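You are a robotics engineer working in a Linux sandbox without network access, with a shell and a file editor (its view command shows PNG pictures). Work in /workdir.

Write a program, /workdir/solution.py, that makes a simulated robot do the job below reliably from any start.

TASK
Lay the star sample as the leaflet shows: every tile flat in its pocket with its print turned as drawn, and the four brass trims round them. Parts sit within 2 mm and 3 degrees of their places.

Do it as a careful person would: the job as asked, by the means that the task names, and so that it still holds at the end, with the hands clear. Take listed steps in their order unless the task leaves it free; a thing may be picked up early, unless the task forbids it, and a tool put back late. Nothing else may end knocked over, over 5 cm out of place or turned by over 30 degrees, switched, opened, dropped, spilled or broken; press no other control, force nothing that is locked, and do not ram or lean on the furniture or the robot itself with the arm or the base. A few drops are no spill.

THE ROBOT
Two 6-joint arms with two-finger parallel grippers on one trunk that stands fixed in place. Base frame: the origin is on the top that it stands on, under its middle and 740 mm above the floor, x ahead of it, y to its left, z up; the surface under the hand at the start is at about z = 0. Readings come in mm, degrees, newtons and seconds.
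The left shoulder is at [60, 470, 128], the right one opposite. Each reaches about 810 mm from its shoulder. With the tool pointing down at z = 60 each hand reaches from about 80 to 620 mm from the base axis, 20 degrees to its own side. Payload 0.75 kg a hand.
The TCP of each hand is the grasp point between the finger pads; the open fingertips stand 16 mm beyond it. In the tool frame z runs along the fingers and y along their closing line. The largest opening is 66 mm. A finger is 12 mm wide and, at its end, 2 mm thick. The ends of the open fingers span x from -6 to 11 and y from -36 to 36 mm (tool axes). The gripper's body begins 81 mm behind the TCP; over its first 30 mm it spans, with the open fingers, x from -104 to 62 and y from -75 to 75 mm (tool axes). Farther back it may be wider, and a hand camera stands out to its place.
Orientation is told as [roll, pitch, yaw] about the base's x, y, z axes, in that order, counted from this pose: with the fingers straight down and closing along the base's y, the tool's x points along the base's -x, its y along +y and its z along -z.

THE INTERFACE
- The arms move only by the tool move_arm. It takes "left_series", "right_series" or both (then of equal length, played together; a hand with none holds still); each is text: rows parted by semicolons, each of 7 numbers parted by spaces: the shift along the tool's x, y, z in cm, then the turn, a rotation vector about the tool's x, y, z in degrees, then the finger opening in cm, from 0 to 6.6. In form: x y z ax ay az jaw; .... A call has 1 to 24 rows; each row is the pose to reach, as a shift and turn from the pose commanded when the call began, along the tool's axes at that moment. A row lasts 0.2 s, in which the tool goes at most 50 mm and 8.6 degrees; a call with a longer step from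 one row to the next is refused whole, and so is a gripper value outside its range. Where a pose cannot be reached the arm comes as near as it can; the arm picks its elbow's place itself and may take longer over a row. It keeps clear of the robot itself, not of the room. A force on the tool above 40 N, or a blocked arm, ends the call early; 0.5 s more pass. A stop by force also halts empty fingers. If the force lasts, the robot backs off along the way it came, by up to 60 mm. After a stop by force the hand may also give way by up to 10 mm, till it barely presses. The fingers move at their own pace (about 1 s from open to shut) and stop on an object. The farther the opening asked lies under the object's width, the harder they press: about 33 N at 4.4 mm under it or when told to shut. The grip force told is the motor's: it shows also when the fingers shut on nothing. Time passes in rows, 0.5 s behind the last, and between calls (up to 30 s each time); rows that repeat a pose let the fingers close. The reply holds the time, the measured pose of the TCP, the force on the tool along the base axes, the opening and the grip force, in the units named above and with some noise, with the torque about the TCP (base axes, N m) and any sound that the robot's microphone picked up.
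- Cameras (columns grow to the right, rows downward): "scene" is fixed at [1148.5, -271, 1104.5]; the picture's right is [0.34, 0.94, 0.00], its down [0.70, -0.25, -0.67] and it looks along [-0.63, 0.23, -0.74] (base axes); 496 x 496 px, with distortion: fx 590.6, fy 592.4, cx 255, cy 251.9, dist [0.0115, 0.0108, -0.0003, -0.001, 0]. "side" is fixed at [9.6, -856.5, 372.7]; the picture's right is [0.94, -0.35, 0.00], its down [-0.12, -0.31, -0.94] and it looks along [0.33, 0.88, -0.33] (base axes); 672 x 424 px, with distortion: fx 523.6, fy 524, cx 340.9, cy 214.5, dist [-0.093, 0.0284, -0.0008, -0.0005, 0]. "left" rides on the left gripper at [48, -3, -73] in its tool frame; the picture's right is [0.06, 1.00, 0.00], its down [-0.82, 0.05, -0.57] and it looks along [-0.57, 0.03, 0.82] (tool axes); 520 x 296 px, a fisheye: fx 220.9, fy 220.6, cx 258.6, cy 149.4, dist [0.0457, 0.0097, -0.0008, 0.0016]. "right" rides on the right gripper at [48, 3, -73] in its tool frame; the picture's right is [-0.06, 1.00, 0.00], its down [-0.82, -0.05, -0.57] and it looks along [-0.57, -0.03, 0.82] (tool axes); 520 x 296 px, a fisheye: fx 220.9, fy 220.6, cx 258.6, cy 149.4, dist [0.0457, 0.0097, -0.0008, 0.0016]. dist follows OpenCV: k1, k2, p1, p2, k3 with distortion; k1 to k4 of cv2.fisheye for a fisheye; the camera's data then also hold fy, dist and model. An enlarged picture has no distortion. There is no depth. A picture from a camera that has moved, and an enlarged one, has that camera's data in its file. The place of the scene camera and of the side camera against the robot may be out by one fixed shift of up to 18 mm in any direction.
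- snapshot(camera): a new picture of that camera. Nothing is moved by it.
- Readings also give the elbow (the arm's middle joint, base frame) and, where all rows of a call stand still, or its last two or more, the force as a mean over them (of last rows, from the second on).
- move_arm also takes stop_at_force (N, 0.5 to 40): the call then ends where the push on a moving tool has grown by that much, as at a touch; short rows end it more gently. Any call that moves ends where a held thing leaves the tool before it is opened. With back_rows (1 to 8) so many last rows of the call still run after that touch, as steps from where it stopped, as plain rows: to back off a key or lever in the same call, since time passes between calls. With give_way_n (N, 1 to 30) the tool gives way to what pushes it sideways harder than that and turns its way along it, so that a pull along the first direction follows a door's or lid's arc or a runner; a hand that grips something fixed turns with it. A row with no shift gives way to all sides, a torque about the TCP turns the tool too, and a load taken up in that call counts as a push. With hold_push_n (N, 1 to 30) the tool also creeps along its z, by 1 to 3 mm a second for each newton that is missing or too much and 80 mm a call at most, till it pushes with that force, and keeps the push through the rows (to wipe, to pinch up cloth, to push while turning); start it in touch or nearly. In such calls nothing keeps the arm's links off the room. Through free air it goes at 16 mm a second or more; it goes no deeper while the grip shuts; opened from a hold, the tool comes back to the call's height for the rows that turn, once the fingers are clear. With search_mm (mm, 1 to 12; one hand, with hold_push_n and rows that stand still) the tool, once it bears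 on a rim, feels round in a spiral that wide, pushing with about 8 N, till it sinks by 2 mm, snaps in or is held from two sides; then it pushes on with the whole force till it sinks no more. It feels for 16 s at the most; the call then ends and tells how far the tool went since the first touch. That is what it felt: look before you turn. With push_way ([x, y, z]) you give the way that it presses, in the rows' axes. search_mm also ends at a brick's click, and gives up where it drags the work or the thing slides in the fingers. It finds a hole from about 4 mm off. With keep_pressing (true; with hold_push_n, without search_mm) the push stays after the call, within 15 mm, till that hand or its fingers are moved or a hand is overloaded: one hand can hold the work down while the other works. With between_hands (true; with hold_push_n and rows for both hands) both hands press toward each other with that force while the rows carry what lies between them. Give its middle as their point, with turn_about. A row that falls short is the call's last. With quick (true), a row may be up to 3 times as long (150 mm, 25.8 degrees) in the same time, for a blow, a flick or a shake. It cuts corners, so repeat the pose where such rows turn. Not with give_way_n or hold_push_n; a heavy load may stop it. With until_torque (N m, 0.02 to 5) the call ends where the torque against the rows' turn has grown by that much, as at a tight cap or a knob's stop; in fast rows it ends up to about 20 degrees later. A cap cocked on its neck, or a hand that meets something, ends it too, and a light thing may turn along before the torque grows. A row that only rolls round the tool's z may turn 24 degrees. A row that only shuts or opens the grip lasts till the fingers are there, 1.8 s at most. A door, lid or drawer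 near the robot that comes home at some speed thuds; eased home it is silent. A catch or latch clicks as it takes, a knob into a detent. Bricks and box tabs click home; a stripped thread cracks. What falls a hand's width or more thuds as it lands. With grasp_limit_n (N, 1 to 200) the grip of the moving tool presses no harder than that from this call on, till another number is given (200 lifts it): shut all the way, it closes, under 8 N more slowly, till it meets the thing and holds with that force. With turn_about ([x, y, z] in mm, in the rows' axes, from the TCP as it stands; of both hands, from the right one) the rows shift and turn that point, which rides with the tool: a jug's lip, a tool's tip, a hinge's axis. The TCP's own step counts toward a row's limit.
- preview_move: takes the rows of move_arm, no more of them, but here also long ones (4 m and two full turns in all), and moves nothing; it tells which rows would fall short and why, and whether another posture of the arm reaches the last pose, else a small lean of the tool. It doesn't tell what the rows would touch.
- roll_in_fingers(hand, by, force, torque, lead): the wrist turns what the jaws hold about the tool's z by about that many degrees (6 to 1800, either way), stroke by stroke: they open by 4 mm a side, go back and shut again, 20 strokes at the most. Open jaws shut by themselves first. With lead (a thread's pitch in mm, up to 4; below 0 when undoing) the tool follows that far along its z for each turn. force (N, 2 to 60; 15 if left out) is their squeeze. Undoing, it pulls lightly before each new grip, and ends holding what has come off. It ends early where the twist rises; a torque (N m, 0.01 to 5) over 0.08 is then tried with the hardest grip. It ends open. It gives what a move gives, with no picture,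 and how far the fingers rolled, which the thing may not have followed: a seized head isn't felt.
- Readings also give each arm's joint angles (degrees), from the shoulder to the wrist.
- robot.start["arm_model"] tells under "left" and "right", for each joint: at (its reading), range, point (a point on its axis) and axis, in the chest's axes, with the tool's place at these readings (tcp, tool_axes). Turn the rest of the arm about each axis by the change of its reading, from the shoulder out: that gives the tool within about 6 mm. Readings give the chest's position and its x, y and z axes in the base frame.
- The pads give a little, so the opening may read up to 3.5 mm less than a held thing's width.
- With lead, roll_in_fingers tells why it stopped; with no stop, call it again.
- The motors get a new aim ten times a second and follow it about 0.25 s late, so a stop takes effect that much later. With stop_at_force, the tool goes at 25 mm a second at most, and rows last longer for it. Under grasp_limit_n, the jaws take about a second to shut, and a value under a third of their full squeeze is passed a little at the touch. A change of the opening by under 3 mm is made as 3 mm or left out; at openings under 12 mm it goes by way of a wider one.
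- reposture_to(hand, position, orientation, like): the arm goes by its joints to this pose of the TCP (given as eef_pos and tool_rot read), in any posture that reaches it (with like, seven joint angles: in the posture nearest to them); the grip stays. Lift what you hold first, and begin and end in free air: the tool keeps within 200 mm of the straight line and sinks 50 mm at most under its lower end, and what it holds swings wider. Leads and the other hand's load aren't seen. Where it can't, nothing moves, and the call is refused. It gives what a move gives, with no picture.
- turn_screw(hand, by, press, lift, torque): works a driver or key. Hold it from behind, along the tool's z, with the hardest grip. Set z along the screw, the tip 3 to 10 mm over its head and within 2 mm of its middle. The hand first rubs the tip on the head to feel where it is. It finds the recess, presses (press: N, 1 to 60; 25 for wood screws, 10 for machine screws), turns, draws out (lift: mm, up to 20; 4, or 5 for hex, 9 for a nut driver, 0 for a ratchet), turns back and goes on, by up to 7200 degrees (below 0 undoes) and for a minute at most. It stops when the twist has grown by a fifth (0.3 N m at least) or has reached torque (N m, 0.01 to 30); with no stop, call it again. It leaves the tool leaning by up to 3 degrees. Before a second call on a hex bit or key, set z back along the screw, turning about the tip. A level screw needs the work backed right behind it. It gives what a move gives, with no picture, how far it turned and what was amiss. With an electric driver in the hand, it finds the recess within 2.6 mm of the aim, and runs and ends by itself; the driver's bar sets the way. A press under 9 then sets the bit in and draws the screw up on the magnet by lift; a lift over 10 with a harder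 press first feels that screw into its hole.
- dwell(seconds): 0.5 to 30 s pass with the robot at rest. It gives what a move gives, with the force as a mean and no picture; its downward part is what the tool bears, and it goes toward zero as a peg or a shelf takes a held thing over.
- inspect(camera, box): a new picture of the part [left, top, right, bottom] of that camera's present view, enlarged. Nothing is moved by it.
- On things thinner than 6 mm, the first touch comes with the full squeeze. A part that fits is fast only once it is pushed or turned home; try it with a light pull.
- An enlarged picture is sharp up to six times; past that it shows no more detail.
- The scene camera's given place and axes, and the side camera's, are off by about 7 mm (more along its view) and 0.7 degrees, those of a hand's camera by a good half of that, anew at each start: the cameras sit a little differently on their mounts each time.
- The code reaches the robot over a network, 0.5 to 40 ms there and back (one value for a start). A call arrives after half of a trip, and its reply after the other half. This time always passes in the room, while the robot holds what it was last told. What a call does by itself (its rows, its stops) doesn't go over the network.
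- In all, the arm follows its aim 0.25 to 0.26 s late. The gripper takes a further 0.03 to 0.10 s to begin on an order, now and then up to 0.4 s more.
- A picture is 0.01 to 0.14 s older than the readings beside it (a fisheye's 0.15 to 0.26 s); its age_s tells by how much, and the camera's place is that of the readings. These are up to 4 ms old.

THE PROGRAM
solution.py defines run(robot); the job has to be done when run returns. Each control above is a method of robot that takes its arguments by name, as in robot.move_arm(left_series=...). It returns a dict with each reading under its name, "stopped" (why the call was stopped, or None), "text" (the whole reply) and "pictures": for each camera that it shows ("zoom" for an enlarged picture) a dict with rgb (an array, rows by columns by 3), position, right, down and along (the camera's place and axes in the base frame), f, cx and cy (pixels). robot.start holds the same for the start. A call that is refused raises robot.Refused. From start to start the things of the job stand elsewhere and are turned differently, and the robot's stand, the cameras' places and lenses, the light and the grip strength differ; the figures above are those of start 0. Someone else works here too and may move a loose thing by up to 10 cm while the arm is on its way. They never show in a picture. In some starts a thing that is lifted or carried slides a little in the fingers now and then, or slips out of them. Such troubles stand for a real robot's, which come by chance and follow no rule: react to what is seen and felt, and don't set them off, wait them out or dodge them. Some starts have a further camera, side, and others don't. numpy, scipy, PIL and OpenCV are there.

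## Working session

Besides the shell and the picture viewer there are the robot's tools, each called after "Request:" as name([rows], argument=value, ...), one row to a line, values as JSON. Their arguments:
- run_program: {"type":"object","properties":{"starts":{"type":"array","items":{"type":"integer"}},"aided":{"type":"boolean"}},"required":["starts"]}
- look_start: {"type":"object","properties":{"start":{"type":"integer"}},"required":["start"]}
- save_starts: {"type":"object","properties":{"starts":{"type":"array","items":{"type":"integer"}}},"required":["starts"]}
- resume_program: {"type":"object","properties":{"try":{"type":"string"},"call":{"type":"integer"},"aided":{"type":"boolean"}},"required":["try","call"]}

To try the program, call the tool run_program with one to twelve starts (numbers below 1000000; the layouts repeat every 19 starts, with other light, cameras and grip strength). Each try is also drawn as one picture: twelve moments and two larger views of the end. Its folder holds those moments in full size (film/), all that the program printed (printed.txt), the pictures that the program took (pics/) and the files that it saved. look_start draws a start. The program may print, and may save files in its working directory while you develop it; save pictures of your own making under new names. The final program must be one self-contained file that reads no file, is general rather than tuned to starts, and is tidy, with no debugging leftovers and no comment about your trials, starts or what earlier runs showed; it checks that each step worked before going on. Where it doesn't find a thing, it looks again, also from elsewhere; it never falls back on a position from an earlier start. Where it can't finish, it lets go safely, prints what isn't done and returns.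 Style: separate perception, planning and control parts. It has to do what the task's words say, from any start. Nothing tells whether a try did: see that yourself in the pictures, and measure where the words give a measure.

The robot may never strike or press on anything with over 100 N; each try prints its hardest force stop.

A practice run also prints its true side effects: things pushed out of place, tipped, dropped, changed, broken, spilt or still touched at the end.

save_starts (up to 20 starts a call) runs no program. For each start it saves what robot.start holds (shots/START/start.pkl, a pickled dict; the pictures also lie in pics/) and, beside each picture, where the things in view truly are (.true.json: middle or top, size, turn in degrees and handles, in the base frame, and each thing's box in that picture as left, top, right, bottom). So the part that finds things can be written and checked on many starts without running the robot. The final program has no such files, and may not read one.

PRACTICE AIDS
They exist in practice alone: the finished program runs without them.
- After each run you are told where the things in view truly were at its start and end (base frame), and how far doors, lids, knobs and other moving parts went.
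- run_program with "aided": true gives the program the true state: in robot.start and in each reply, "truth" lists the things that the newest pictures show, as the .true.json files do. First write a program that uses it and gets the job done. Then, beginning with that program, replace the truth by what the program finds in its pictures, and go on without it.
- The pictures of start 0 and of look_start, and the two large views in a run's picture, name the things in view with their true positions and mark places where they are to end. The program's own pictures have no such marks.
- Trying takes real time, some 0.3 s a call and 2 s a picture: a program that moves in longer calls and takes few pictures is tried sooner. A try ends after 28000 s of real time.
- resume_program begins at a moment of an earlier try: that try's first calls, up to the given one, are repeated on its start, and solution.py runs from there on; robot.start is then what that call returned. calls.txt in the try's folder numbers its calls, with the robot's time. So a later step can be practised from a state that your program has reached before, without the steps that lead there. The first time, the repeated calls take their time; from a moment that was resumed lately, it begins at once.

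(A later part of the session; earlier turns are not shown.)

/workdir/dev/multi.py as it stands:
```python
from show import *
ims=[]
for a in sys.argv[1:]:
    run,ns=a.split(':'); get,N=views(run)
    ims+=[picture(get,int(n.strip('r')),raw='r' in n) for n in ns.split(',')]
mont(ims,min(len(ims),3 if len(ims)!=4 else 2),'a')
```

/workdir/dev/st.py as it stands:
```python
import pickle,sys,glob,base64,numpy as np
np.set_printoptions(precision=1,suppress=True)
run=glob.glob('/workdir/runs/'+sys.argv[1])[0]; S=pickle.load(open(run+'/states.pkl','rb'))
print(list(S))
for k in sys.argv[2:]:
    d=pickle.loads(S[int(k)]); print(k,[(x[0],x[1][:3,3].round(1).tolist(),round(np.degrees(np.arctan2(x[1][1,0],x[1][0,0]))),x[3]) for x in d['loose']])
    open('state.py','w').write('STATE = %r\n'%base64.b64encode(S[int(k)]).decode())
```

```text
truly, at the start (base frame, mm): tile setting grid middle [311.0, 5.0, 10.0], turned -89.0 degrees; point tile middle [226.0, 200.0, 18.0], turned -58.0 degrees; point tile middle [304.0, 212.0, 18.0], turned 1.0 degrees; point tile middle [376.0, 212.0, 18.0], turned 177.0 degrees; corner tile middle [448.0, 212.0, 18.0], turned 2.0 degrees; point tile middle [232.0, 290.0, 18.0], turned -90.0 degrees; centre tile middle [304.0, 290.0, 18.0], turned 93.0 degrees; centre tile middle [376.0, 290.0, 18.0], turned -176.0 degrees; centre tile middle [448.0, 290.0, 18.0], turned 88.0 degrees; point tile middle [232.0, -192.0, 18.0], turned 0.0 degrees; point tile middle [304.0, -192.0, 18.0], turned 89.0 degrees; corner tile middle [376.0, -192.0, 18.0], turned 178.0 degrees; corner tile middle [448.0, -192.0, 18.0], turned 92.0 degrees; centre tile middle [218.0, -268.0, 18.0], turned 171.0 degrees; point tile middle [304.0, -270.0, 18.0],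 turned 180.0 degrees; corner tile middle [376.0, -270.0, 18.0], turned 87.0 degrees
truly, at the end (base frame, mm): tile setting grid middle [311.0, 5.0, 10.0], turned -89.0 degrees; point tile middle [319.0, 102.0, 25.0], turned -72.0 degrees; point tile middle [304.0, 212.0, 18.0], turned 1.0 degrees; point tile middle [376.0, 212.0, 18.0], turned 177.0 degrees; corner tile middle [448.0, 212.0, 18.0], turned 2.0 degrees; point tile middle [389.0, 34.0, 20.0], turned -88.0 degrees; centre tile middle [285.0, -22.0, 20.0], turned -179.0 degrees; centre tile middle [337.0, 32.0, 20.0], turned 1.0 degrees; centre tile middle [283.0, 31.0, 20.0], turned 91.0 degrees; point tile middle [232.0, -192.0, 18.0], turned 0.0 degrees; point tile middle [390.0, -19.0, 20.0], turned 1.0 degrees; corner tile middle [376.0, -192.0, 18.0], turned 178.0 degrees; corner tile middle [448.0, -192.0, 18.0], turned 92.0 degrees; centre tile middle [337.0, -21.0, 20.0], turned -89.0 degrees; point tile middle [304.0, -270.0, 18.0], turned 180.0 degrees; corner tile middle [376.0, -270.0, 18.0], turned 87.0 degrees
  22.12]), -74, 0)
[413] MISHAP no point part can be taken
Mishap: no point part can be taken
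[417] FOUND ('point', array([320.99, 101.3 ,  28.12]), -73, 1)
[417] MISHAP no point part can be taken
Mishap: no point part can be taken
[428] FOUND ('point', array([322.14, 102.34,  23.36]), -74, 2)
[428] MISHAP no point part can be taken
Mishap: no point part can be taken
[438] FOUND ('point', array([322.28, 102.33,  23.21]), -74, 2)
[438] MISHAP no point part can be taken
Mishap: no point part can be taken
[447] FOUND ('point', array([322.17, 102.54,  23.34]), -74, 2)
[447] MISHAP no point part can be taken
Mishap: no point part can be taken
[463] FOUND ('point', array([321.25, 101.17,  25.95]), -73, 2)
[463] MISHAP no point part can be taken
Mishap: no point part can be taken
[479] FOUND ('point', array([321.31, 100.98,  26.44]), -73, 2)
[479] MISHAP no point part can be taken
Mishap: no point part can be taken
[493] FOUND ('point', array([321.25, 101.63,  25.71]), -73, 1)
[493] MISHAP no point part can be taken
Mishap: no point part can be taken
[509] FOUND ('point', array([321.31, 100.84,  26.39]), -74, 2)
[509] MISHAP no point part can be taken
Mishap: no point part can be taken
[532] FOUND ('point', array([321.6 , 101.35,  26.48]), -73, 1)
[532] MISHAP no point part can be taken
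Mishap: no point part can be taken
[552] FOUND ('point', array([321.74, 101.4 ,  26.64]), -73, 1)
[552] MISHAP no point part can be taken
Mishap: no point part can be taken
Giving up: too many tries have failed
Not done: the point tile of step 3 at (-80, 27) mm from the grid's middle
Not done: the point tile of step 4 at (26, 80) mm from the grid's middle
Not done: the point tile of step 4 at (-26, 80) mm from the grid's middle
Not done: the point tile of step 4 at (-27, -80) mm from the grid's middle
Not done: the point tile of step 4 at (26, -80) mm from the grid's middle
Not done: the corner tile of step 5 at (80, 80) mm from the grid's middle
Not done: the corner tile of step 5 at (-80, 80) mm from the grid's middle
Not done: the corner tile of step 5 at (-80, -79) mm from the grid's middle
Not done: the corner tile of step 5 at (79, -80) mm from the grid's middle
Not done: the trim of step 6 at (0, 114) mm from the grid's middle
Not done: the trim of step 6 at (-114, 0) mm from the grid's middle
Not done: the trim of step 6 at (-0, -114) mm from the grid's middle
Not done: the trim of step 6 at (114, -0) mm from the grid's middle
cpu 78 s, sim 1100 s, calls 557, pictures 176

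start 47: the program ran to its end; ended at 3049 s after 1193 calls; force stops 0; side effects: none; picture: runs/029_start47/film.png
truly, at the start (base frame, mm): tile setting grid middle [326.0, 56.0, 10.0], turned -173.0 degrees; point tile middle [235.0, 266.0, 18.0], turned 179.0 degrees; point tile middle [307.0, 265.0, 18.0], turned 0.0 degrees; point tile middle [379.0, 263.0, 18.0], turned 176.0 degrees; corner tile middle [451.0, 262.0, 18.0], turned 1.0 degrees; point tile middle [237.0, 344.0, 18.0], turned -91.0 degrees; centre tile middle [309.0, 343.0, 18.0], turned 91.0 degrees; centre tile middle [381.0, 341.0, 18.0], turned -177.0 degrees; centre tile middle [453.0, 340.0, 18.0], turned 87.0 degrees; point tile middle [232.0, -142.0, 18.0], turned 0.0 degrees; point tile middle [304.0, -142.0, 18.0], turned 89.0 degrees; corner tile middle [376.0, -142.0, 18.0], turned 178.0 degrees; corner tile middle [448.0, -142.0, 18.0], turned 92.0 degrees; centre tile middle [232.0, -220.0, 18.0], turned 177.0 degrees; point tile middle [304.0, -220.0, 18.0], turned 180.0 degrees; corner tile middle [376.0, -220.0, 18.0], turned 87.0 degrees
truly, at the end (base frame, mm): tile setting grid middle [326.0, 56.0, 10.0], turned -173.0 degrees; point tile middle [235.0, 266.0, 18.0], turned 179.0 degrees; point tile middle [307.0, 265.0, 18.0], turned 0.0 degrees; point tile middle [379.0, 263.0, 18.0], turned 176.0 degrees; corner tile middle [451.0, 262.0, 18.0], turned 1.0 degrees; point tile middle [237.0, 344.0, 18.0], turned -91.0 degrees; centre tile middle [356.0, 33.0, 20.0], turned -83.0 degrees; centre tile middle [310.0, 201.0, 18.0], turned -175.0 degrees; centre tile middle [453.0, 340.0, 18.0], turned 87.0 degrees; point tile middle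 [232.0, -142.0, 18.0], turned 0.0 degrees; point tile middle [304.0, -142.0, 18.0], turned 89.0 degrees; corner tile middle [376.0, -142.0, 18.0], turned 178.0 degrees; corner tile middle [448.0, -142.0, 18.0], turned 92.0 degrees; centre tile middle [303.0, 26.0, 20.0], turned -173.0 degrees; point tile middle [304.0, -220.0, 18.0], turned 180.0 degrees; corner tile middle [376.0, -220.0, 18.0], turned 87.0 degrees
 a pose is out of reach
[575] MISHAP a pose is out of reach
Mishap: a pose is out of reach
[616] MISHAP a pose is out of reach
Mishap: a pose is out of reach
[657] MISHAP a pose is out of reach
Mishap: a pose is out of reach
[698] MISHAP a pose is out of reach
Mishap: a pose is out of reach
[739] MISHAP a pose is out of reach
Mishap: a pose is out of reach
[780] MISHAP a pose is out of reach
Mishap: a pose is out of reach
[821] MISHAP a pose is out of reach
Mishap: a pose is out of reach
[862] MISHAP a pose is out of reach
Mishap: a pose is out of reach
[903] MISHAP a pose is out of reach
Mishap: a pose is out of reach
[944] MISHAP a pose is out of reach
Mishap: a pose is out of reach
[985] MISHAP a pose is out of reach
Mishap: a pose is out of reach
[1026] MISHAP a pose is out of reach
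Mishap: a pose is out of reach
[1067] MISHAP a pose is out of reach
Mishap: a pose is out of reach
[1108] MISHAP a pose is out of reach
Mishap: a pose is out of reach
[1149] MISHAP a pose is out of reach
Mishap: a pose is out of reach
[1190] MISHAP a pose is out of reach
Mishap: a pose is out of reach
Giving up: too many tries have failed
Not done: the centre tile of step 2 at (26, 26) mm from the grid's middle
Not done: the centre tile of step 2 at (-26, 26) mm from the grid's middle
Not done: the point tile of step 3 at (80, 26) mm from the grid's middle
Not done: the point tile of step 3 at (-80, 27) mm from the grid's middle
Not done: the point tile of step 3 at (-80, -26) mm from the grid's middle
Not done: the point tile of step 3 at (80, -27) mm from the grid's middle
Not done: the point tile of step 4 at (26, 80) mm from the grid's middle
Not done: the point tile of step 4 at (-26, 80) mm from the grid's middle
Not done: the point tile of step 4 at (-27, -80) mm from the grid's middle
Not done: the point tile of step 4 at (26, -80) mm from the grid's middle
Not done: the corner tile of step 5 at (80, 80) mm from the grid's middle
Not done: the corner tile of step 5 at (-80, 80) mm from the grid's middle
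Not done: the corner tile of step 5 at (-80, -79) mm from the grid's middle
Not done: the corner tile of step 5 at (79, -80) mm from the grid's middle
Not done: the trim of step 6 at (0, 114) mm from the grid's middle
Not done: the trim of step 6 at (-114, 0) mm from the grid's middle
Not done: the trim of step 6 at (-0, -114) mm from the grid's middle
Not done: the trim of step 6 at (114, -0) mm from the grid's middle
cpu 554 s, sim 3049 s, calls 1194, pictures 432

start 48: the program ran to its end; ended at 3458 s after 1357 calls; force stops 0; side effects: none; picture: runs/029_start48/film.png
truly, at the start (base frame, mm): tile setting grid middle [320.0, 2.0, 10.0], turned -91.0 degrees; point tile middle [222.0, 191.0, 18.0], turned -132.0 degrees; point tile middle [304.0, 212.0, 18.0], turned 1.0 degrees; point tile middle [376.0, 212.0, 18.0], turned 177.0 degrees; corner tile middle [448.0, 212.0, 18.0], turned 2.0 degrees; point tile middle [232.0, 290.0, 18.0], turned -90.0 degrees; centre tile middle [304.0, 290.0, 18.0], turned 93.0 degrees; centre tile middle [376.0, 290.0, 18.0], turned -176.0 degrees; centre tile middle [448.0, 290.0, 18.0], turned 88.0 degrees; point tile middle [231.0, -195.0, 18.0], turned 1.0 degrees; point tile middle [303.0, -193.0, 18.0], turned 90.0 degrees; corner tile middle [375.0, -191.0, 18.0], turned 179.0 degrees; corner tile middle [447.0, -189.0, 18.0], turned 94.0 degrees; centre tile middle [233.0, -273.0, 18.0], turned 179.0 degrees; point tile middle [305.0, -271.0, 18.0], turned -179.0 degrees; corner tile middle [377.0, -269.0, 18.0], turned 88.0 degrees
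truly, at the end (base frame, mm): tile setting grid middle [320.0, 2.0, 10.0], turned -91.0 degrees; point tile middle [222.0, 191.0, 18.0], turned -132.0 degrees; point tile middle [304.0, 214.0, 18.0], turned 1.0 degrees; point tile middle [376.0, 212.0, 18.0], turned 177.0 degrees; corner tile middle [448.0, 212.0, 18.0], turned 2.0 degrees; point tile middle [232.0, 290.0, 18.0], turned -90.0 degrees; centre tile middle [294.0, 165.0, 18.0], turned -93.0 degrees; centre tile middle [294.0, 29.0, 20.0], turned 89.0 degrees; centre tile middle [347.0, 28.0, 20.0], turned -1.0 degrees; point tile middle [231.0, -195.0, 18.0], turned 1.0 degrees; point tile middle [303.0, -193.0, 18.0], turned 90.0 degrees; corner tile middle [375.0, -191.0, 18.0], turned 179.0 degrees; corner tile middle [447.0, -189.0, 18.0], turned 94.0 degrees; centre tile middle [346.0, -25.0, 20.0], turned -90.0 degrees; point tile middle [305.0, -271.0, 18.0], turned -179.0 degrees; corner tile middle [377.0, -269.0, 18.0], turned 88.0 degrees
 be taken
[738] MISHAP no centre part can be taken
Mishap: no centre part can be taken
[782] MISHAP no centre part can be taken
Mishap: no centre part can be taken
[826] MISHAP no centre part can be taken
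Mishap: no centre part can be taken
[870] MISHAP no centre part can be taken
Mishap: no centre part can be taken
[914] MISHAP no centre part can be taken
Mishap: no centre part can be taken
[958] MISHAP no centre part can be taken
Mishap: no centre part can be taken
[1002] MISHAP no centre part can be taken
Mishap: no centre part can be taken
[1046] MISHAP no centre part can be taken
Mishap: no centre part can be taken
[1090] MISHAP no centre part can be taken
Mishap: no centre part can be taken
[1134] MISHAP no centre part can be taken
Mishap: no centre part can be taken
[1178] MISHAP no centre part can be taken
Mishap: no centre part can be taken
[1222] MISHAP no centre part can be taken
Mishap: no centre part can be taken
[1266] MISHAP no centre part can be taken
Mishap: no centre part can be taken
[1310] MISHAP no centre part can be taken
Mishap: no centre part can be taken
[1354] MISHAP no centre part can be taken
Mishap: no centre part can be taken
Giving up: too many tries have failed
Not done: the centre tile of step 2 at (-27, -26) mm from the grid's middle
Not done: the point tile of step 3 at (80, 26) mm from the grid's middle
Not done: the point tile of step 3 at (-80, 27) mm from the grid's middle
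Not done: the point tile of step 3 at (-80, -26) mm from the grid's middle
Not done: the point tile of step 3 at (80, -27) mm from the grid's middle
Not done: the point tile of step 4 at (26, 80) mm from the grid's middle
Not done: the point tile of step 4 at (-26, 80) mm from the grid's middle
Not done: the point tile of step 4 at (-27, -80) mm from the grid's middle
Not done: the point tile of step 4 at (26, -80) mm from the grid's middle
Not done: the corner tile of step 5 at (80, 80) mm from the grid's middle
Not done: the corner tile of step 5 at (-80, 80) mm from the grid's middle
Not done: the corner tile of step 5 at (-80, -79) mm from the grid's middle
Not done: the corner tile of step 5 at (79, -80) mm from the grid's middle
Not done: the trim of step 6 at (0, 114) mm from the grid's middle
Not done: the trim of step 6 at (-114, 0) mm from the grid's middle
Not done: the trim of step 6 at (-0, -114) mm from the grid's middle
Not done: the trim of step 6 at (114, -0) mm from the grid's middle
cpu 678 s, sim 3458 s, calls 1358, pictures 496

start 49: the program ran to its end; ended at 1130 s after 730 calls; force stops 0; side effects: none; picture: runs/029_start49/film.png
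truly, at the start (base frame, mm): tile setting grid middle [347.0, 6.0, 10.0], turned -92.0 degrees; point tile middle [232.0, 212.0, 18.0], turned -180.0 degrees; point tile middle [304.0, 212.0, 18.0], turned 1.0 degrees; point tile middle [379.0, 198.0, 18.0], turned -178.0 degrees; corner tile middle [448.0, 212.0, 18.0], turned 2.0 degrees; point tile middle [232.0, 290.0, 18.0], turned -90.0 degrees; centre tile middle [304.0, 290.0, 18.0], turned 93.0 degrees; centre tile middle [376.0, 290.0, 18.0], turned -176.0 degrees; centre tile middle [448.0, 290.0, 18.0], turned 88.0 degrees; point tile middle [217.0, -197.0, 18.0], turned -31.0 degrees; point tile middle [304.0, -192.0, 18.0], turned 89.0 degrees; corner tile middle [376.0, -192.0, 18.0], turned 178.0 degrees; corner tile middle [448.0, -192.0, 18.0], turned 92.0 degrees; centre tile middle [232.0, -270.0, 18.0], turned 177.0 degrees; point tile middle [304.0, -270.0, 18.0], turned 180.0 degrees; corner tile middle [376.0, -270.0, 18.0], turned 87.0 degrees
truly, at the end (base frame, mm): tile setting grid middle [347.0, 6.0, 10.0], turned -92.0 degrees; point tile middle [268.0, 35.0, 20.0], turned 178.0 degrees; point tile middle [322.0, 86.0, 20.0], turned -2.0 degrees; point tile middle [376.0, 85.0, 20.0], turned 88.0 degrees; corner tile middle [429.0, 82.0, 20.0], turned -2.0 degrees; point tile middle [427.0, 30.0, 20.0], turned -92.0 degrees; centre tile middle [319.0, -20.0, 20.0], turned 178.0 degrees; centre tile middle [321.0, 33.0, 20.0], turned 88.0 degrees; centre tile middle [374.0, 32.0, 20.0], turned -2.0 degrees; point tile middle [371.0, -74.0, 20.0], turned 178.0 degrees; point tile middle [425.0, -23.0, 20.0], turned -2.0 degrees; corner tile middle [424.0, -77.0, 20.0], turned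 -2.0 degrees; corner tile middle [270.0, 88.0, 20.0], turned 178.0 degrees; centre tile middle [372.0, -21.0, 20.0], turned -91.0 degrees; point tile middle [267.0, -18.0, 20.0], turned 88.0 degrees; corner tile middle [265.0, -71.0, 20.0], turned -2.0 degrees
oint', array([ 319.87, -104.88,   23.78]), -80, 2)
[583] DROP trim [350.6  118.08  75.06]
[585] MISHAP chaos: the held thing left the tool
Mishap: chaos: the held thing left the tool
[596] FOUND ('trim', array([350.89, 116.32,  22.49]), -2, 0)
[648] DROP trim [369.49 -47.6   74.9 ]
[650] MISHAP chaos: the held thing left the tool
Mishap: chaos: the held thing left the tool
[662] FOUND ('trim', array([370.02, -38.75,  36.27]), -81, 1)
[680] MISHAP the grid is not where it was
Mishap: the grid is not where it was
[681] MISHAP a pose is out of reach
Mishap: a pose is out of reach
[682] MISHAP a pose is out of reach
Mishap: a pose is out of reach
[683] MISHAP a pose is out of reach
Mishap: a pose is out of reach
[684] MISHAP a pose is out of reach
Mishap: a pose is out of reach
[685] MISHAP a pose is out of reach
Mishap: a pose is out of reach
[686] MISHAP a pose is out of reach
Mishap: a pose is out of reach
[687] MISHAP a pose is out of reach
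Mishap: a pose is out of reach
[688] MISHAP a pose is out of reach
Mishap: a pose is out of reach
[689] MISHAP a pose is out of reach
Mishap: a pose is out of reach
[690] MISHAP a pose is out of reach
Mishap: a pose is out of reach
[691] MISHAP a pose is out of reach
Mishap: a pose is out of reach
[692] MISHAP a pose is out of reach
Mishap: a pose is out of reach
[693] MISHAP a pose is out of reach
Mishap: a pose is out of reach
[694] MISHAP a pose is out of reach
Mishap: a pose is out of reach
[695] MISHAP a pose is out of reach
Mishap: a pose is out of reach
[696] MISHAP a pose is out of reach
Mishap: a pose is out of reach
[697] MISHAP a pose is out of reach
Mishap: a pose is out of reach
[698] MISHAP a pose is out of reach
Mishap: a pose is out of reach
[699] MISHAP a pose is out of reach
Mishap: a pose is out of reach
[700] MISHAP a pose is out of reach
Mishap: a pose is out of reach
[701] MISHAP a pose is out of reach
Mishap: a pose is out of reach
[702] MISHAP a pose is out of reach
Mishap: a pose is out of reach
[703] MISHAP a pose is out of reach
Mishap: a pose is out of reach
[704] MISHAP a pose is out of reach
Mishap: a pose is out of reach
[705] MISHAP a pose is out of reach
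Mishap: a pose is out of reach
Giving up: too many tries have failed
The hands are not clear yet: a pose is out of reach
The hands are not clear yet: a pose is out of reach
The hands are not clear yet: a pose is out of reach
Not done: the trim of step 6 at (114, -0) mm from the grid's middle
cpu 74 s, sim 1130 s, calls 731, pictures 265

start 50: the program ran to its end; ended at 1803 s after 790 calls; force stops 0; side effects: none; picture: runs/029_start50/film.png
truly, at the start (base frame, mm): tile setting grid middle [340.0, 7.0, 10.0], turned -96.0 degrees; point tile middle [232.0, 212.0, 18.0], turned -180.0 degrees; point tile middle [304.0, 212.0, 18.0], turned 1.0 degrees; point tile middle [376.0, 212.0, 18.0], turned 177.0 degrees; corner tile middle [448.0, 212.0, 18.0], turned 2.0 degrees; point tile middle [232.0, 290.0, 18.0], turned -90.0 degrees; centre tile middle [304.0, 290.0, 18.0], turned 93.0 degrees; centre tile middle [376.0, 290.0, 18.0], turned -176.0 degrees; centre tile middle [448.0, 290.0, 18.0], turned 88.0 degrees; point tile middle [236.0, -180.0, 18.0], turned -92.0 degrees; point tile middle [304.0, -192.0, 18.0], turned 89.0 degrees; corner tile middle [376.0, -192.0, 18.0], turned 178.0 degrees; corner tile middle [448.0, -192.0, 18.0], turned 92.0 degrees; centre tile middle [232.0, -270.0, 18.0], turned 177.0 degrees; point tile middle [304.0, -270.0, 18.0], turned 180.0 degrees; corner tile middle [376.0, -270.0, 18.0], turned 87.0 degrees
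truly, at the end (base frame, mm): tile setting grid middle [340.0, 7.0, 10.0], turned -96.0 degrees; point tile middle [421.0, 25.0, 20.0], turned -96.0 degrees; point tile middle [263.0, 42.0, 20.0], turned 175.0 degrees; point tile middle [376.0, 212.0, 18.0], turned 177.0 degrees; corner tile middle [448.0, 212.0, 18.0], turned 2.0 degrees; point tile middle [232.0, 290.0, 18.0], turned -90.0 degrees; centre tile middle [310.0, -16.0, 20.0], turned 174.0 degrees; centre tile middle [317.0, 37.0, 20.0], turned 84.0 degrees; centre tile middle [369.0, 30.0, 20.0], turned -6.0 degrees; point tile middle [276.0, -138.0, 22.0], turned 180.0 degrees; point tile middle [304.0, -192.0, 18.0], turned 89.0 degrees; corner tile middle [376.0, -192.0, 18.0], turned 178.0 degrees; corner tile middle [448.0, -192.0, 18.0], turned 92.0 degrees; centre tile middle [363.0, -22.0, 20.0], turned -96.0 degrees; point tile middle [283.0, -159.0, 33.0], turned 138.0 degrees; corner tile middle [376.0, -270.0, 18.0], turned 87.0 degrees
514] FOUND ('point', array([232.18, 290.11,  19.74]), -90, 1)
[514] MISHAP no point part can be taken
Mishap: no point part can be taken
[523] FOUND ('point', array([231.06, 293.54,  18.19]), -89, 1)
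[523] MISHAP no point part can be taken
Mishap: no point part can be taken
[535] FOUND ('point', array([231.41, 289.4 ,  17.69]), -89, 1)
[535] MISHAP no point part can be taken
Mishap: no point part can be taken
[547] FOUND ('point', array([231.64, 289.83,  17.5 ]), -89, 1)
[547] MISHAP no point part can be taken
Mishap: no point part can be taken
[561] FOUND ('point', array([235.37, 288.33,  19.91]), -89, 1)
[561] MISHAP no point part can be taken
Mishap: no point part can be taken
[574] FOUND ('point', array([235.16, 288.19,  20.14]), -89, 1)
[574] MISHAP no point part can be taken
Mishap: no point part can be taken
[588] FOUND ('point', array([232.45, 288.66,  21.02]), -89, 1)
[588] MISHAP no point part can be taken
Mishap: no point part can be taken
[602] FOUND None
[604] MISHAP no point part can be taken
Mishap: no point part can be taken
[618] FOUND None
[660] MISHAP no point part can be taken
Mishap: no point part can be taken
[664] FOUND ('point', array([ 307.95, -191.43,   18.27]), 89, 1)
[706] MISHAP no point part can be taken
Mishap: no point part can be taken
[721] FOUND None
[732] MISHAP no point part can be taken
Mishap: no point part can be taken
[745] FOUND None
[787] MISHAP no point part can be taken
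Mishap: no point part can be taken
Giving up: too many tries have failed
Not done: the point tile of step 3 at (80, -27) mm from the grid's middle
Not done: the point tile of step 4 at (26, 80) mm from the grid's middle
Not done: the point tile of step 4 at (-26, 80) mm from the grid's middle
Not done: the point tile of step 4 at (-27, -80) mm from the grid's middle
Not done: the point tile of step 4 at (26, -80) mm from the grid's middle
Not done: the corner tile of step 5 at (80, 80) mm from the grid's middle
Not done: the corner tile of step 5 at (-80, 80) mm from the grid's middle
Not done: the corner tile of step 5 at (-80, -79) mm from the grid's middle
Not done: the corner tile of step 5 at (79, -80) mm from the grid's middle
Not done: the trim of step 6 at (0, 114) mm from the grid's middle
Not done: the trim of step 6 at (-114, 0) mm from the grid's middle
Not done: the trim of step 6 at (-0, -114) mm from the grid's middle
Not done: the trim of step 6 at (114, -0) mm from the grid's middle
cpu 267 s, sim 1803 s, calls 791, pictures 288

start 51: the program ran to its end; ended at 2293 s after 1202 calls; force stops 0; side effects: none; picture: runs/029_start51/film.png
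truly, at the start (base frame, mm): tile setting grid middle [254.0, 59.0, 10.0], turned 173.0 degrees; point tile middle [232.0, 262.0, 18.0], turned -180.0 degrees; point tile middle [304.0, 262.0, 18.0], turned 1.0 degrees; point tile middle [376.0, 262.0, 18.0], turned 177.0 degrees; corner tile middle [448.0, 262.0, 18.0], turned 2.0 degrees; point tile middle [232.0, 340.0, 18.0], turned -90.0 degrees; centre tile middle [304.0, 340.0, 18.0], turned 93.0 degrees; centre tile middle [376.0, 340.0, 18.0], turned -176.0 degrees; centre tile middle [448.0, 340.0, 18.0], turned 88.0 degrees; point tile middle [232.0, -142.0, 18.0], turned 0.0 degrees; point tile middle [304.0, -142.0, 18.0], turned 89.0 degrees; corner tile middle [376.0, -142.0, 18.0], turned 178.0 degrees; corner tile middle [448.0, -142.0, 18.0], turned 92.0 degrees; centre tile middle [232.0, -220.0, 18.0], turned 177.0 degrees; point tile middle [304.0, -220.0, 18.0], turned 180.0 degrees; corner tile middle [376.0, -220.0, 18.0], turned 87.0 degrees
truly, at the end (base frame, mm): tile setting grid middle [254.0, 59.0, 10.0], turned 173.0 degrees; point tile middle [237.0, 141.0, 20.0], turned -7.0 degrees; point tile middle [336.0, 76.0, 20.0], turned -96.0 degrees; point tile middle [290.0, 135.0, 20.0], turned 83.0 degrees; corner tile middle [343.0, 129.0, 20.0], turned 173.0 degrees; point tile middle [178.0, 95.0, 20.0], turned 173.0 degrees; centre tile middle [231.0, 88.0, 20.0], turned 84.0 degrees; centre tile middle [283.0, 82.0, 20.0], turned -7.0 degrees; centre tile middle [277.0, 30.0, 20.0], turned -97.0 degrees; point tile middle [271.0, -23.0, 20.0], turned 173.0 degrees; point tile middle [172.0, 42.0, 20.0], turned 83.0 degrees; corner tile middle [324.0, -30.0, 20.0], turned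 173.0 degrees; corner tile middle [166.0, -11.0, 20.0], turned -7.0 degrees; centre tile middle [225.0, 36.0, 20.0], turned 173.0 degrees; point tile middle [330.0, 24.0, 20.0], turned -7.0 degrees; corner tile middle [184.0, 148.0, 20.0], turned 173.0 degrees
D ('trim', array([226.21, -89.86,  30.12]), 17, 0)
[994] STAND UP right [228.82 -98.47  30.12] 180 18 7.0 to [336.38 297.2   12.  ]
[1003] MISHAP a trim part is not where it was
Mishap: a trim part is not where it was
[1031] FOUND ('trim', array([228.11, -89.22,  32.3 ]), 17, 0)
[1031] STAND UP right [230.72 -97.84  32.3 ] 180 10 7.0 to [336.38 297.2   12.  ]
[1038] MISHAP a trim part is not where it was
Mishap: a trim part is not where it was
[1050] FOUND ('trim', array([226.12, -90.28,  29.47]), 17, 0)
[1050] STAND UP right [228.73 -98.89  29.47] 180 0 7.0 to [336.38 297.2   12.  ]
[1057] MISHAP a trim part is not where it was
Mishap: a trim part is not where it was
[1069] FOUND ('trim', array([226.64, -89.54,  29.9 ]), 17, 0)
[1069] STAND UP right [229.25 -98.15  29.9 ] 0 0 7.0 to [336.38 297.2   12.  ]
[1077] MISHAP a trim part is not where it was
Mishap: a trim part is not where it was
[1089] FOUND ('trim', array([228.22, -89.24,  32.35]), 17, 0)
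[1089] STAND UP right [230.83 -97.86  32.35] 180 18 7.0 to [336.38 297.2   12.  ]
[1096] MISHAP a trim part is not where it was
Mishap: a trim part is not where it was
[1108] FOUND ('trim', array([226.47, -89.66,  30.27]), 17, 0)
[1108] STAND UP right [229.09 -98.27  30.27] 180 0 7.0 to [336.38 297.2   12.  ]
[1115] MISHAP a trim part is not where it was
Mishap: a trim part is not where it was
[1127] FOUND ('trim', array([226.21, -89.59,  30.65]), 17, 0)
[1127] STAND UP right [228.82 -98.2   30.65] 0 -10 7.0 to [336.38 297.2   12.  ]
[1129] MISHAP a trim part is not where it was
Mishap: a trim part is not where it was
[1140] FOUND ('trim', array([228.11, -90.02,  33.73]), 17, 0)
[1140] STAND UP right [230.71 -98.63  33.73] 0 0 7.0 to [336.38 297.2   12.  ]
[1142] MISHAP a trim part is not where it was
Mishap: a trim part is not where it was
[1153] FOUND ('trim', array([226.61, -90.06,  31.13]), 17, 0)
[1153] STAND UP right [229.23 -98.67  31.13] 0 10 7.0 to [336.38 297.2   12.  ]
[1161] MISHAP a trim part is not where it was
Mishap: a trim part is not where it was
[1181] FOUND ('trim', array([226.51, -89.62,  30.45]), 17, 0)
[1181] STAND UP right [229.11 -98.23  30.45] 180 10 7.0 to [336.38 297.2   12.  ]
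[1186] MISHAP a trim part is not where it was
Mishap: a trim part is not where it was
Giving up: too many tries have failed
Not done: the trim of step 6 at (-114, 0) mm from the grid's middle
Not done: the trim of step 6 at (-0, -114) mm from the grid's middle
cpu 287 s, sim 2293 s, calls 1203, pictures 457

start 55: the program ran to its end; ended at 861 s after 454 calls; force stops 0; side effects: none; picture: runs/029_start55/film.png
truly, at the start (base frame, mm): tile setting grid middle [269.0, -42.0, 10.0], turned -179.0 degrees; point tile middle [232.0, 162.0, 18.0], turned -180.0 degrees; point tile middle [304.0, 162.0, 18.0], turned 1.0 degrees; point tile middle [376.0, 162.0, 18.0], turned 177.0 degrees; corner tile middle [448.0, 162.0, 18.0], turned 2.0 degrees; point tile middle [232.0, 240.0, 18.0], turned -90.0 degrees; centre tile middle [304.0, 240.0, 18.0], turned 93.0 degrees; centre tile middle [376.0, 240.0, 18.0], turned -176.0 degrees; centre tile middle [448.0, 240.0, 18.0], turned 88.0 degrees; point tile middle [232.0, -242.0, 18.0], turned 0.0 degrees; point tile middle [304.0, -242.0, 18.0], turned 89.0 degrees; corner tile middle [376.0, -242.0, 18.0], turned 178.0 degrees; corner tile middle [448.0, -242.0, 18.0], turned 92.0 degrees; centre tile middle [232.0, -320.0, 18.0], turned 177.0 degrees; point tile middle [304.0, -320.0, 18.0], turned 180.0 degrees; corner tile middle [376.0, -320.0, 18.0], turned 87.0 degrees
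truly, at the end (base frame, mm): tile setting grid middle [269.0, -42.0, 10.0], turned -179.0 degrees; point tile middle [348.0, -14.0, 20.0], turned -88.0 degrees; point tile middle [304.0, 162.0, 18.0], turned 1.0 degrees; point tile middle [189.0, -17.0, 20.0], turned -179.0 degrees; corner tile middle [448.0, 162.0, 18.0], turned 2.0 degrees; point tile middle [232.0, 240.0, 18.0], turned -90.0 degrees; centre tile middle [243.0, -69.0, 20.0], turned 180.0 degrees; centre tile middle [296.0, -15.0, 20.0], turned 1.0 degrees; centre tile middle [242.0, -16.0, 20.0], turned 91.0 degrees; point tile middle [232.0, -242.0, 18.0], turned 0.0 degrees; point tile middle [191.0, -70.0, 20.0], turned 91.0 degrees; corner tile middle [376.0, -242.0, 18.0], turned 178.0 degrees; corner tile middle [448.0, -242.0, 18.0], turned 92.0 degrees; centre tile middle [296.0, -68.0, 20.0], turned -89.0 degrees; point tile middle [304.0, -320.0, 18.0], turned 180.0 degrees; corner tile middle [376.0, -320.0, 18.0], turned 87.0 degrees
e taken
[365] FOUND ('point', array([313.23, 165.05,  20.39]), 1, 1)
[365] MISHAP no point part can be taken
Mishap: no point part can be taken
[376] FOUND ('point', array([310.6 , 162.02,  18.44]), 1, 1)
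[376] MISHAP no point part can be taken
Mishap: no point part can be taken
[386] FOUND ('point', array([312.44, 163.33,  18.54]), 1, 1)
[386] MISHAP no point part can be taken
Mishap: no point part can be taken
[397] FOUND ('point', array([310.2 , 162.07,  18.54]), 1, 1)
[397] MISHAP no point part can be taken
Mishap: no point part can be taken
[411] FOUND ('point', array([311.8 , 162.28,  20.27]), 1, 1)
[411] MISHAP no point part can be taken
Mishap: no point part can be taken
[424] FOUND None
[426] MISHAP no point part can be taken
Mishap: no point part can be taken
[431] FOUND ('point', array([ 238.15, -239.15,   18.63]), 0, 0)
[431] MISHAP no point part can be taken
Mishap: no point part can be taken
[436] FOUND ('point', array([ 239.23, -240.74,   19.83]), 0, 0)
[436] MISHAP no point part can be taken
Mishap: no point part can be taken
[441] FOUND ('point', array([ 239.34, -239.59,   18.68]), 0, 0)
[441] MISHAP no point part can be taken
Mishap: no point part can be taken
[446] FOUND ('point', array([ 239.57, -240.27,   19.81]), 0, 0)
[446] MISHAP no point part can be taken
Mishap: no point part can be taken
[451] FOUND ('point', array([ 239.32, -239.77,   18.91]), 0, 0)
[451] MISHAP no point part can be taken
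Mishap: no point part can be taken
Giving up: too many tries have failed
Not done: the point tile of step 3 at (80, -27) mm from the grid's middle
Not done: the point tile of step 4 at (26, 80) mm from the grid's middle
Not done: the point tile of step 4 at (-26, 80) mm from the grid's middle
Not done: the point tile of step 4 at (-27, -80) mm from the grid's middle
Not done: the point tile of step 4 at (26, -80) mm from the grid's middle
Not done: the corner tile of step 5 at (80, 80) mm from the grid's middle
Not done: the corner tile of step 5 at (-80, 80) mm from the grid's middle
Not done: the corner tile of step 5 at (-80, -79) mm from the grid's middle
Not done: the corner tile of step 5 at (79, -80) mm from the grid's middle
Not done: the trim of step 6 at (0, 114) mm from the grid's middle
Not done: the trim of step 6 at (-114, 0) mm from the grid's middle
Not done: the trim of step 6 at (-0, -114) mm from the grid's middle
Not done: the trim of step 6 at (114, -0) mm from the grid's middle
cpu 85 s, sim 861 s, calls 455, pictures 158
```

```bash
cd /workdir/runs; for s in 41 43 44 46 47 48 50 55; do echo == $s; grep -E "DROP|MISHAP|FOUND|ASIDE|NOT SEATED|COAX|STAND|SLID" 029_start$s/dbg.txt | grep -v chaos | cut -c1-130 | awk '{k=$4 $5 $6; if (k!=last || k !~ /MISHAP/) print; last=k}' | head -16; done
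```

```text
== 41
[41 p14 t86] DROP centre [280.45 -84.16  75.22]
[48 p15 t96] FOUND ('centre', array([275.8 , -81.13,  25.46]), 10, 1)
[107 p40 t171] DROP centre [359.19 169.33  77.4 ]
[114 p41 t179] FOUND ('centre', array([357.65, 171.26,  27.67]), -90, 0)
[134 p50 t201] DROP centre [340.85  70.49  75.23]
[142 p51 t217] FOUND ('centre', array([343.53,  74.98,  24.64]), -156, 1)
[171 p63 t258] DROP centre [360.66 169.46  73.82]
[178 p64 t269] FOUND ('centre', array([356.88, 170.63,  27.42]), -17, 1)
[232 p87 t338] DROP point [235.74 162.94  74.61]
[239 p88 t346] FOUND ('point', array([234.66, 165.55,  28.74]), -133, 0)
[289 p109 t410] MISHAP no point part can be taken
[295 p110 t422] FOUND ('point', array([ 450.6 , -268.52,   18.48]), 3, 1)
[295 p110 t422] MISHAP no point part can be taken
[300 p111 t434] FOUND ('point', array([ 450.57, -270.5 ,   19.61]), 3, 1)
[300 p111 t434] MISHAP no point part can be taken
[305 p112 t446] FOUND ('point', array([ 450.71, -268.58,   18.58]), 3, 1)
== 43
[41 p14 t88] DROP centre [278.45 -86.13  76.05]
[48 p15 t98] FOUND ('centre', array([273.12, -84.5 ,  20.12]), 6, 1)
[80 p28 t138] DROP centre [299.3  164.87  71.54]
[99 p33 t187] FOUND None
[276 p103 t591] MISHAP no centre part can be taken
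== 44
[42 p14 t92] DROP centre [ 235.98 -154.12   76.42]
[49 p15 t102] FOUND ('centre', array([ 243.66, -158.19,   28.47]), -2, 1)
[59 p19 t117] DROP centre [274.96 -17.23  77.34]
[65 p20 t127] FOUND ('centre', array([273.79, -21.89,  19.51]), 7, 1)
[78 p24 t151] DROP centre [297.41  -2.53  73.85]
[85 p25 t162] FOUND ('centre', array([301.1 ,  -0.58,  22.22]), 38, 2)
[151 p54 t244] DROP centre [345.17 245.66  73.62]
[159 p55 t257] FOUND ('centre', array([336.28, 247.64,  27.84]), 4, 0)
[221 p82 t334] DROP point [324.02 189.01  74.92]
[240 p87 t380] FOUND None
[276 p101 t474] MISHAP a pose is out of reach
== 46
[62 p22 t124] DROP centre [316.52 204.72  74.34]
[69 p23 t135] FOUND ('centre', array([318.83, 209.92,  30.68]), -117, 1)
[148 p57 t241] DROP point [312.19 107.75  76.43]
[156 p58 t255] FOUND ('point', array([323.59, 101.67,  27.08]), -73, 1)
[167 p62 t275] DROP point [362.32  68.03  74.87]
[174 p63 t283] FOUND ('point', array([375.78,  68.57,  22.19]), -85, 0)
[186 p67 t307] DROP point [369.8  -27.08  75.73]
[193 p68 t315] FOUND ('point', array([382.46, -15.96,  20.52]), -14, 0)
[207 p74 t336] MISHAP the part cannot be made out in the fingers
[218 p75 t359] FOUND ('point', array([383.92, -16.32,  21.44]), -15, 1)
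[232 p80 t384] MISHAP the part cannot be made out in the fingers
[246 p81 t414] FOUND ('point', array([384.23, -16.66,  22.  ]), -18, 0)
[254 p85 t425] MISHAP a point part is not where it was
[259 p86 t435] FOUND ('point', array([384.16, -16.65,  22.04]), -18, 1)
[303 p103 t501] DROP point [286.12 -86.89  74.62]
[310 p104 t509] FOUND ('point', array([290.77, -83.63,  25.87]), 71, 0)
== 47
[42 p14 t92] DROP centre [ 252.02 -150.37   78.43]
[48 p15 t101] FOUND ('centre', array([ 259.55, -148.68,   27.77]), -3, 1)
[82 p28 t153] DROP centre [358.07  38.16  77.63]
[89 p29 t161] FOUND ('centre', array([363.31,  37.3 ,  19.98]), 104, 1)
[91 p30 t164] COAX
[114 p37 t208] DROP centre [356.79 226.94  76.79]
[129 p42 t243] FOUND None
[165 p56 t338] MISHAP a pose is out of reach
== 48
[62 p22 t124] DROP centre [297.68 134.61  76.05]
[81 p27 t177] FOUND None
[254 p95 t588] MISHAP no centre part can be taken
== 50
[189 p75 t304] DROP point [ 281.   -128.44   75.75]
[196 p76 t311] FOUND ('point', array([ 278.83, -137.  ,   22.48]), -179, 2)
[206 p80 t326] DROP point [ 289.32 -156.67   76.2 ]
[213 p81 t334] FOUND ('point', array([ 286.69, -157.67,   31.73]), 139, 1)
[235 p91 t361] MISHAP no point part can be taken
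[252 p96 t410] FOUND None
[294 p112 t526] MISHAP no point part can be taken
[299 p113 t536] FOUND ('point', array([233.96, 289.13,  19.73]), -89, 2)
[341 p129 t648] MISHAP no point part can be taken
[354 p134 t681] FOUND None
[396 p150 t789] MISHAP no point part can be taken
[401 p151 t799] FOUND ('point', array([ 308.11, -191.2 ,   18.43]), 89, 1)
[443 p167 t908] MISHAP no point part can be taken
[458 p172 t947] FOUND None
[461 p173 t956] MISHAP no point part can be taken
[466 p174 t965] FOUND ('point', array([233.65, 288.74,  19.79]), -89, 2)
== 55
[116 p46 t182] DROP centre [255.33  -5.74  74.34]
[123 p47 t192] FOUND ('centre', array([251.26,  -9.08,  23.25]), -97, 1)
[125 p48 t195] COAX
[135 p50 t220] COAX
[143 p52 t235] COAX
[151 p54 t250] NOT SEATED
[165 p59 t272] MISHAP the fingers did not close on the part as they should
[170 p60 t280] FOUND ('centre', array([249.04, -14.22,  20.13]), -89, 2)
[236 p89 t360] MISHAP no point part can be taken
[242 p90 t371] FOUND ('point', array([311.16, 161.95,  17.94]), 1, 0)
[242 p90 t371] MISHAP no point part can be taken
[247 p91 t380] FOUND ('point', array([311.23, 163.99,  19.07]), 1, 1)
[247 p91 t380] MISHAP no point part can be taken
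[252 p92 t390] FOUND ('point', array([311.  , 161.83,  17.66]), 1, 0)
[252 p92 t390] MISHAP no point part can be taken
[257 p93 t401] FOUND ('point', array([311.96, 164.47,  18.88]), 1, 1)
```

```bash
cd /workdir/dev; python3 multi.py 029_start43:r29 029_start44:r83 029_start47:r38 029_start48:r23 029_start50:r92 029_start46:r105; for r in 41:289 55:236 50:235; do python3 st.py 029_start${r%:*} | tr ' ' '\n' | tr -d '[],' | awk -v n=${r#*:} '$1<=n{k=$1} END{print k}' | xargs python3 st.py 029_start${r%:*} | tail -1 | cut -c1-900; done
```

```text
289 [('trim', [309.0, 370.2, 12.0], -3, True), ('trim', [345.0, 403.2, 12.0], 0, True), ('corner', [379.1, -189.5, 15.3], -2, False), ('point', [451.6, -267.6, 14.3], 2, False), ('corner', [450.4, -189.9, 15.9], 2, False), ('trim', [342.0, -329.8, 12.0], 0, True), ('point', [305.7, -189.8, 13.1], 89, False), ('point', [305.6, -267.5, 13.4], 180, False), ('corner', [377.3, -267.4, 13.2], -3, False), ('point', [379.1, 214.4, 12.3], 177, False), ('corner', [450.1, 213.2, 14.6], 2, False), ('point', [235.0, 213.0, 12.8], 180, False), ('trim', [255.1, -15.1, 12.0], 18, True)]
236 [('point', [311.4, 162.4, 13.5], 1, False), ('point', [239.2, 240.2, 14.9], -90, False), ('corner', [453.8, 161.9, 15.3], 2, False), ('trim', [423.0, 309.7, 12.0], -4, True), ('trim', [348.0, 348.7, 12.0], 0, True), ('point', [239.3, -240.8, 13.7], -1, False), ('point', [310.8, -318.8, 14.9], 180, False), ('corner', [453.5, -241.2, 15.3], 2, False), ('corner', [382.7, -240.9, 14.3], -2, False), ('point', [455.9, -319.1, 13.2], 3, False), ('corner', [382.2, -318.7, 15.2], -3, False), ('trim', [345.0, -381.3, 12.0], 0, True), ('trim', [339.0, -438.3, 12.0], 15, True), ('trim', [350.2, -46.9, 12.0], 2, True)]
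235 [('point', [232.3, 288.3, 15.3], -90, False), ('point', [375.4, 212.1, 16.0], 178, False), ('corner', [447.0, 212.4, 16.0], 2, False), ('trim', [342.0, 355.2, 12.0], 0, True), ('trim', [330.0, 427.2, 12.0], 10, True), ('corner', [448.9, -188.8, 14.7], 3, False), ('trim', [342.0, -329.8, 12.0], 2, True), ('trim', [342.0, -374.8, 12.0], 3, True), ('point', [279.0, -136.9, 16.5], -179, False), ('trim', [413.6, -0.2, 12.0], -6, True), ('point', [286.8, -157.7, 25.7], 139, False), ('corner', [380.4, -267.4, 13.1], -3, False), ('corner', [379.8, -190.1, 12.9], -2, False), ('point', [308.1, -190.4, 12.2], 89, False)]
```

View /workdir/view/a.png

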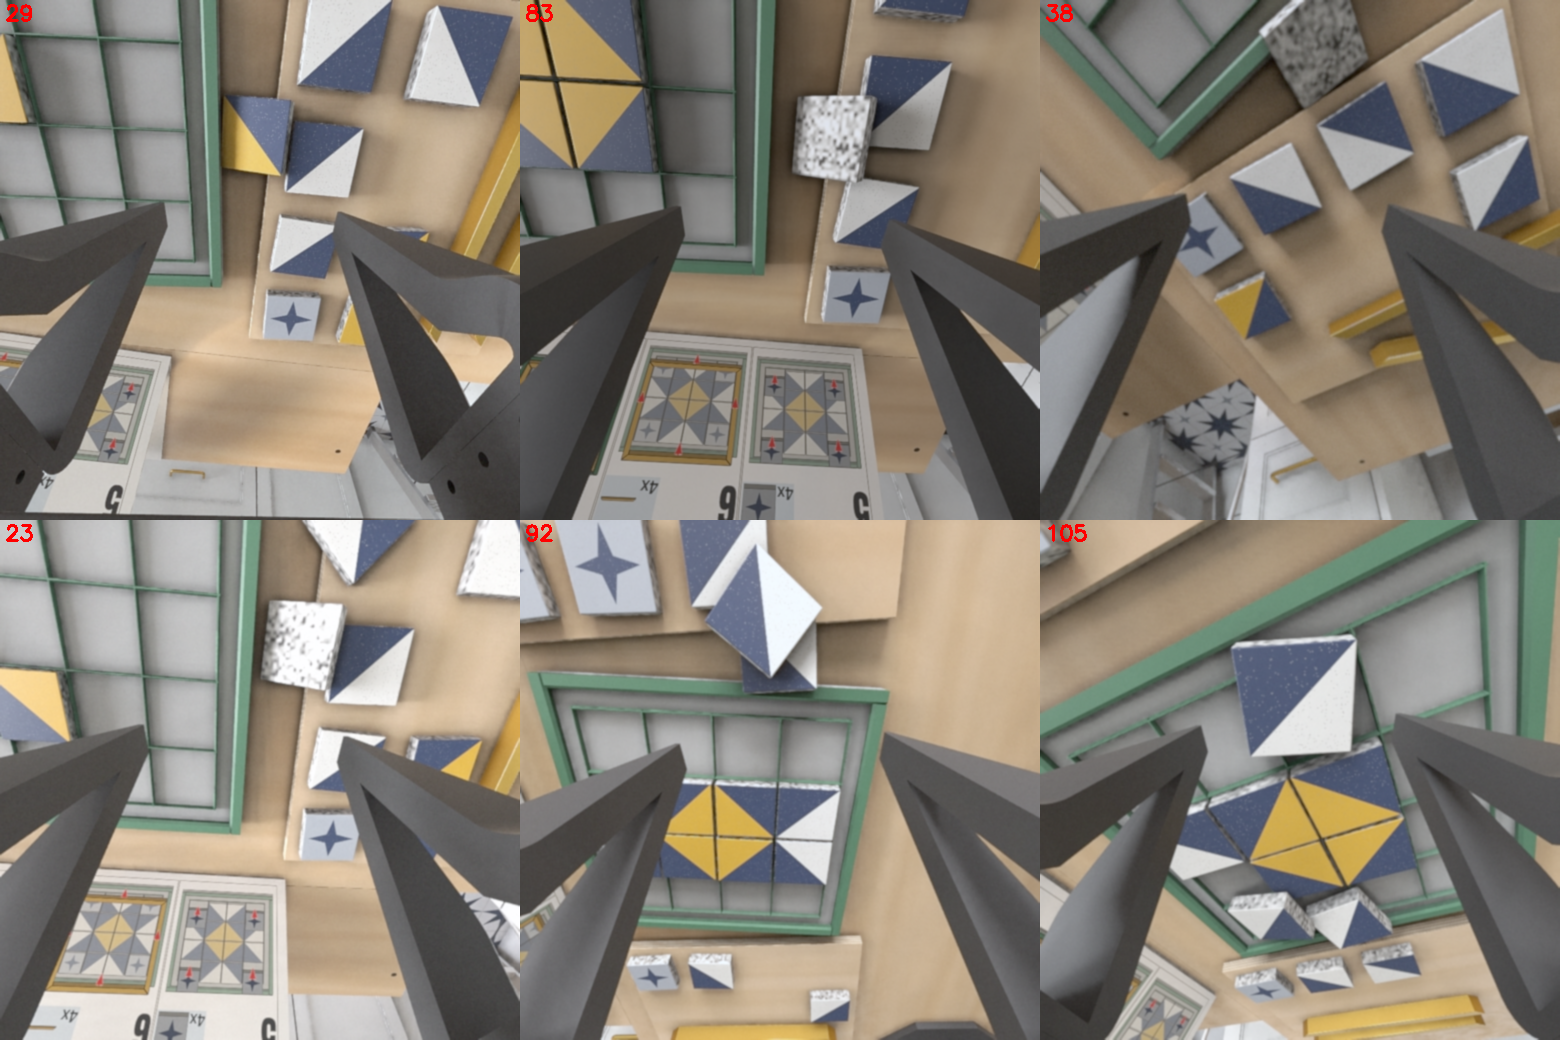

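```bash
cd /workdir/runs; for d in 02[3-9]_start*; do [ -f $d/dbg.txt ] && grep -A3 "left the tool" $d/dbg.txt | grep -v chaos | grep -A2 "stopped in row" | grep -E "stopped in row|FOUND" | sed -e 's/MISHAP stopped in//; s/: the held.*//' | paste - - | sed "s/^/$d /" | cut -c1-170; done
```

```text
024_start12 [164 p66 t247]  row 9 (left hand)	[169 p67 t252] FOUND ('point', array([303.72, 212.26,  18.33]), 2, 0)
024_start3 [163 p66 t241]  row 9 (left hand)	[169 p67 t252] FOUND ('point', array([227.07, 214.03,  19.19]), -176, 1)
024_start3 [761 p305 t1100]  row 7 (right hand)	[768 p307 t1109] FOUND ('trim', array([150.02,  10.1 ,   9.76]), 90, 0)
024_start7 [41 p13 t92]  row 7 (right hand)	[46 p14 t98] FOUND ('centre', array([ 234.03, -268.11,   20.12]), -3, 1)
024_start7 [317 p131 t441]  row 6 (left hand)	[322 p132 t448] FOUND ('point', array([245.47, 263.87,  19.68]), -78, 1)
024_start9 [106 p40 t180]  row 10 (left hand)	[113 p41 t195] FOUND ('centre', array([464.7 , 338.31,  18.55]), -95, 1)
024_start9 [170 p65 t271]  row 5 (left hand)	[176 p66 t281] FOUND ('point', array([333.69, 238.83,  19.63]), -2, 0)
025_start32 [240 p98 t350]  row 10 (right hand)	[246 p99 t361] FOUND ('point', array([268.69, -33.64,  25.74]), 165, 1)
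025_start32 [306 p124 t435]  row 7 (left hand)	[311 p125 t440] FOUND ('point', array([228.61, 334.76,  19.76]), -90, 1)
025_start32 [319 p128 t452]  row 8 (left hand)	[324 p129 t460] FOUND ('point', array([228.57, 334.46,  19.89]), -90, 1)
028_start18 [154 p61 t245]  row 13 (left hand)	[159 p62 t254] FOUND ('point', array([371.52, 179.55,  21.79]), 121, 1)
028_start18 [535 p222 t753]  row 3 (left hand)	[543 p224 t766] FOUND ('trim', array([455.  ,  35.53,  36.25]), 87, 1)
028_start30 [41 p13 t90]  row 9 (right hand)	[46 p14 t95] FOUND ('centre', array([ 232.6 , -270.4 ,   19.61]), -4, 1)
028_start30 [132 p50 t212]  row 8 (left hand)	[137 p51 t220] FOUND ('centre', array([374.88, 286.73,  18.47]), -93, 1)
028_start30 [283 p113 t406]  row 8 (right hand)	[288 p114 t412] FOUND ('point', array([ 306.26, -193.75,   18.06]), 89, 1)
028_start30 [323 p128 t464]  row 17 (left hand)	[329 p129 t475] FOUND ('point', array([361.87,  88.12,  25.56]), 82, 1)
028_start30 [379 p150 t545]  row 5 (left hand)	[384 p151 t550] FOUND ('corner', array([450.53, 191.54,  18.63]), 1, 1)
028_start39 [254 p106 t352]  row 7 (right hand)	[260 p107 t365] FOUND ('point', array([ 446.2 , -263.18,   16.52]), 3, 1)
028_start39 [294 p120 t412]  row 8 (left hand)	[299 p121 t420] FOUND ('point', array([373.51, 228.26,  18.96]), 178, 1)
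028_start39 [333 p135 t465]  row 7 (left hand)	[338 p136 t470] FOUND ('point', array([229.95, 305.34,  18.73]), -89, 1)
028_start39 [393 p159 t543]  row 8 (right hand)	[400 p161 t555] FOUND None
028_start40 [115 p44 t190]  row 9 (left hand)	[120 p45 t198] FOUND ('centre', array([370.84, 306.08,  19.54]), -93, 1)
028_start40 [241 p97 t357]  row 6 (right hand)	[246 p98 t364] FOUND ('point', array([ 313.77, -206.71,   18.44]), 179, 1)
028_start40 [341 p139 t485]  row 8 (left hand)	[347 p140 t497] FOUND ('corner', array([447.48, 230.09,  20.93]), 2, 0)
029_start42 [666 p254 t1153]  row 7 (right hand)	[1247 p459 t2809]  row 8 (right hand)
```

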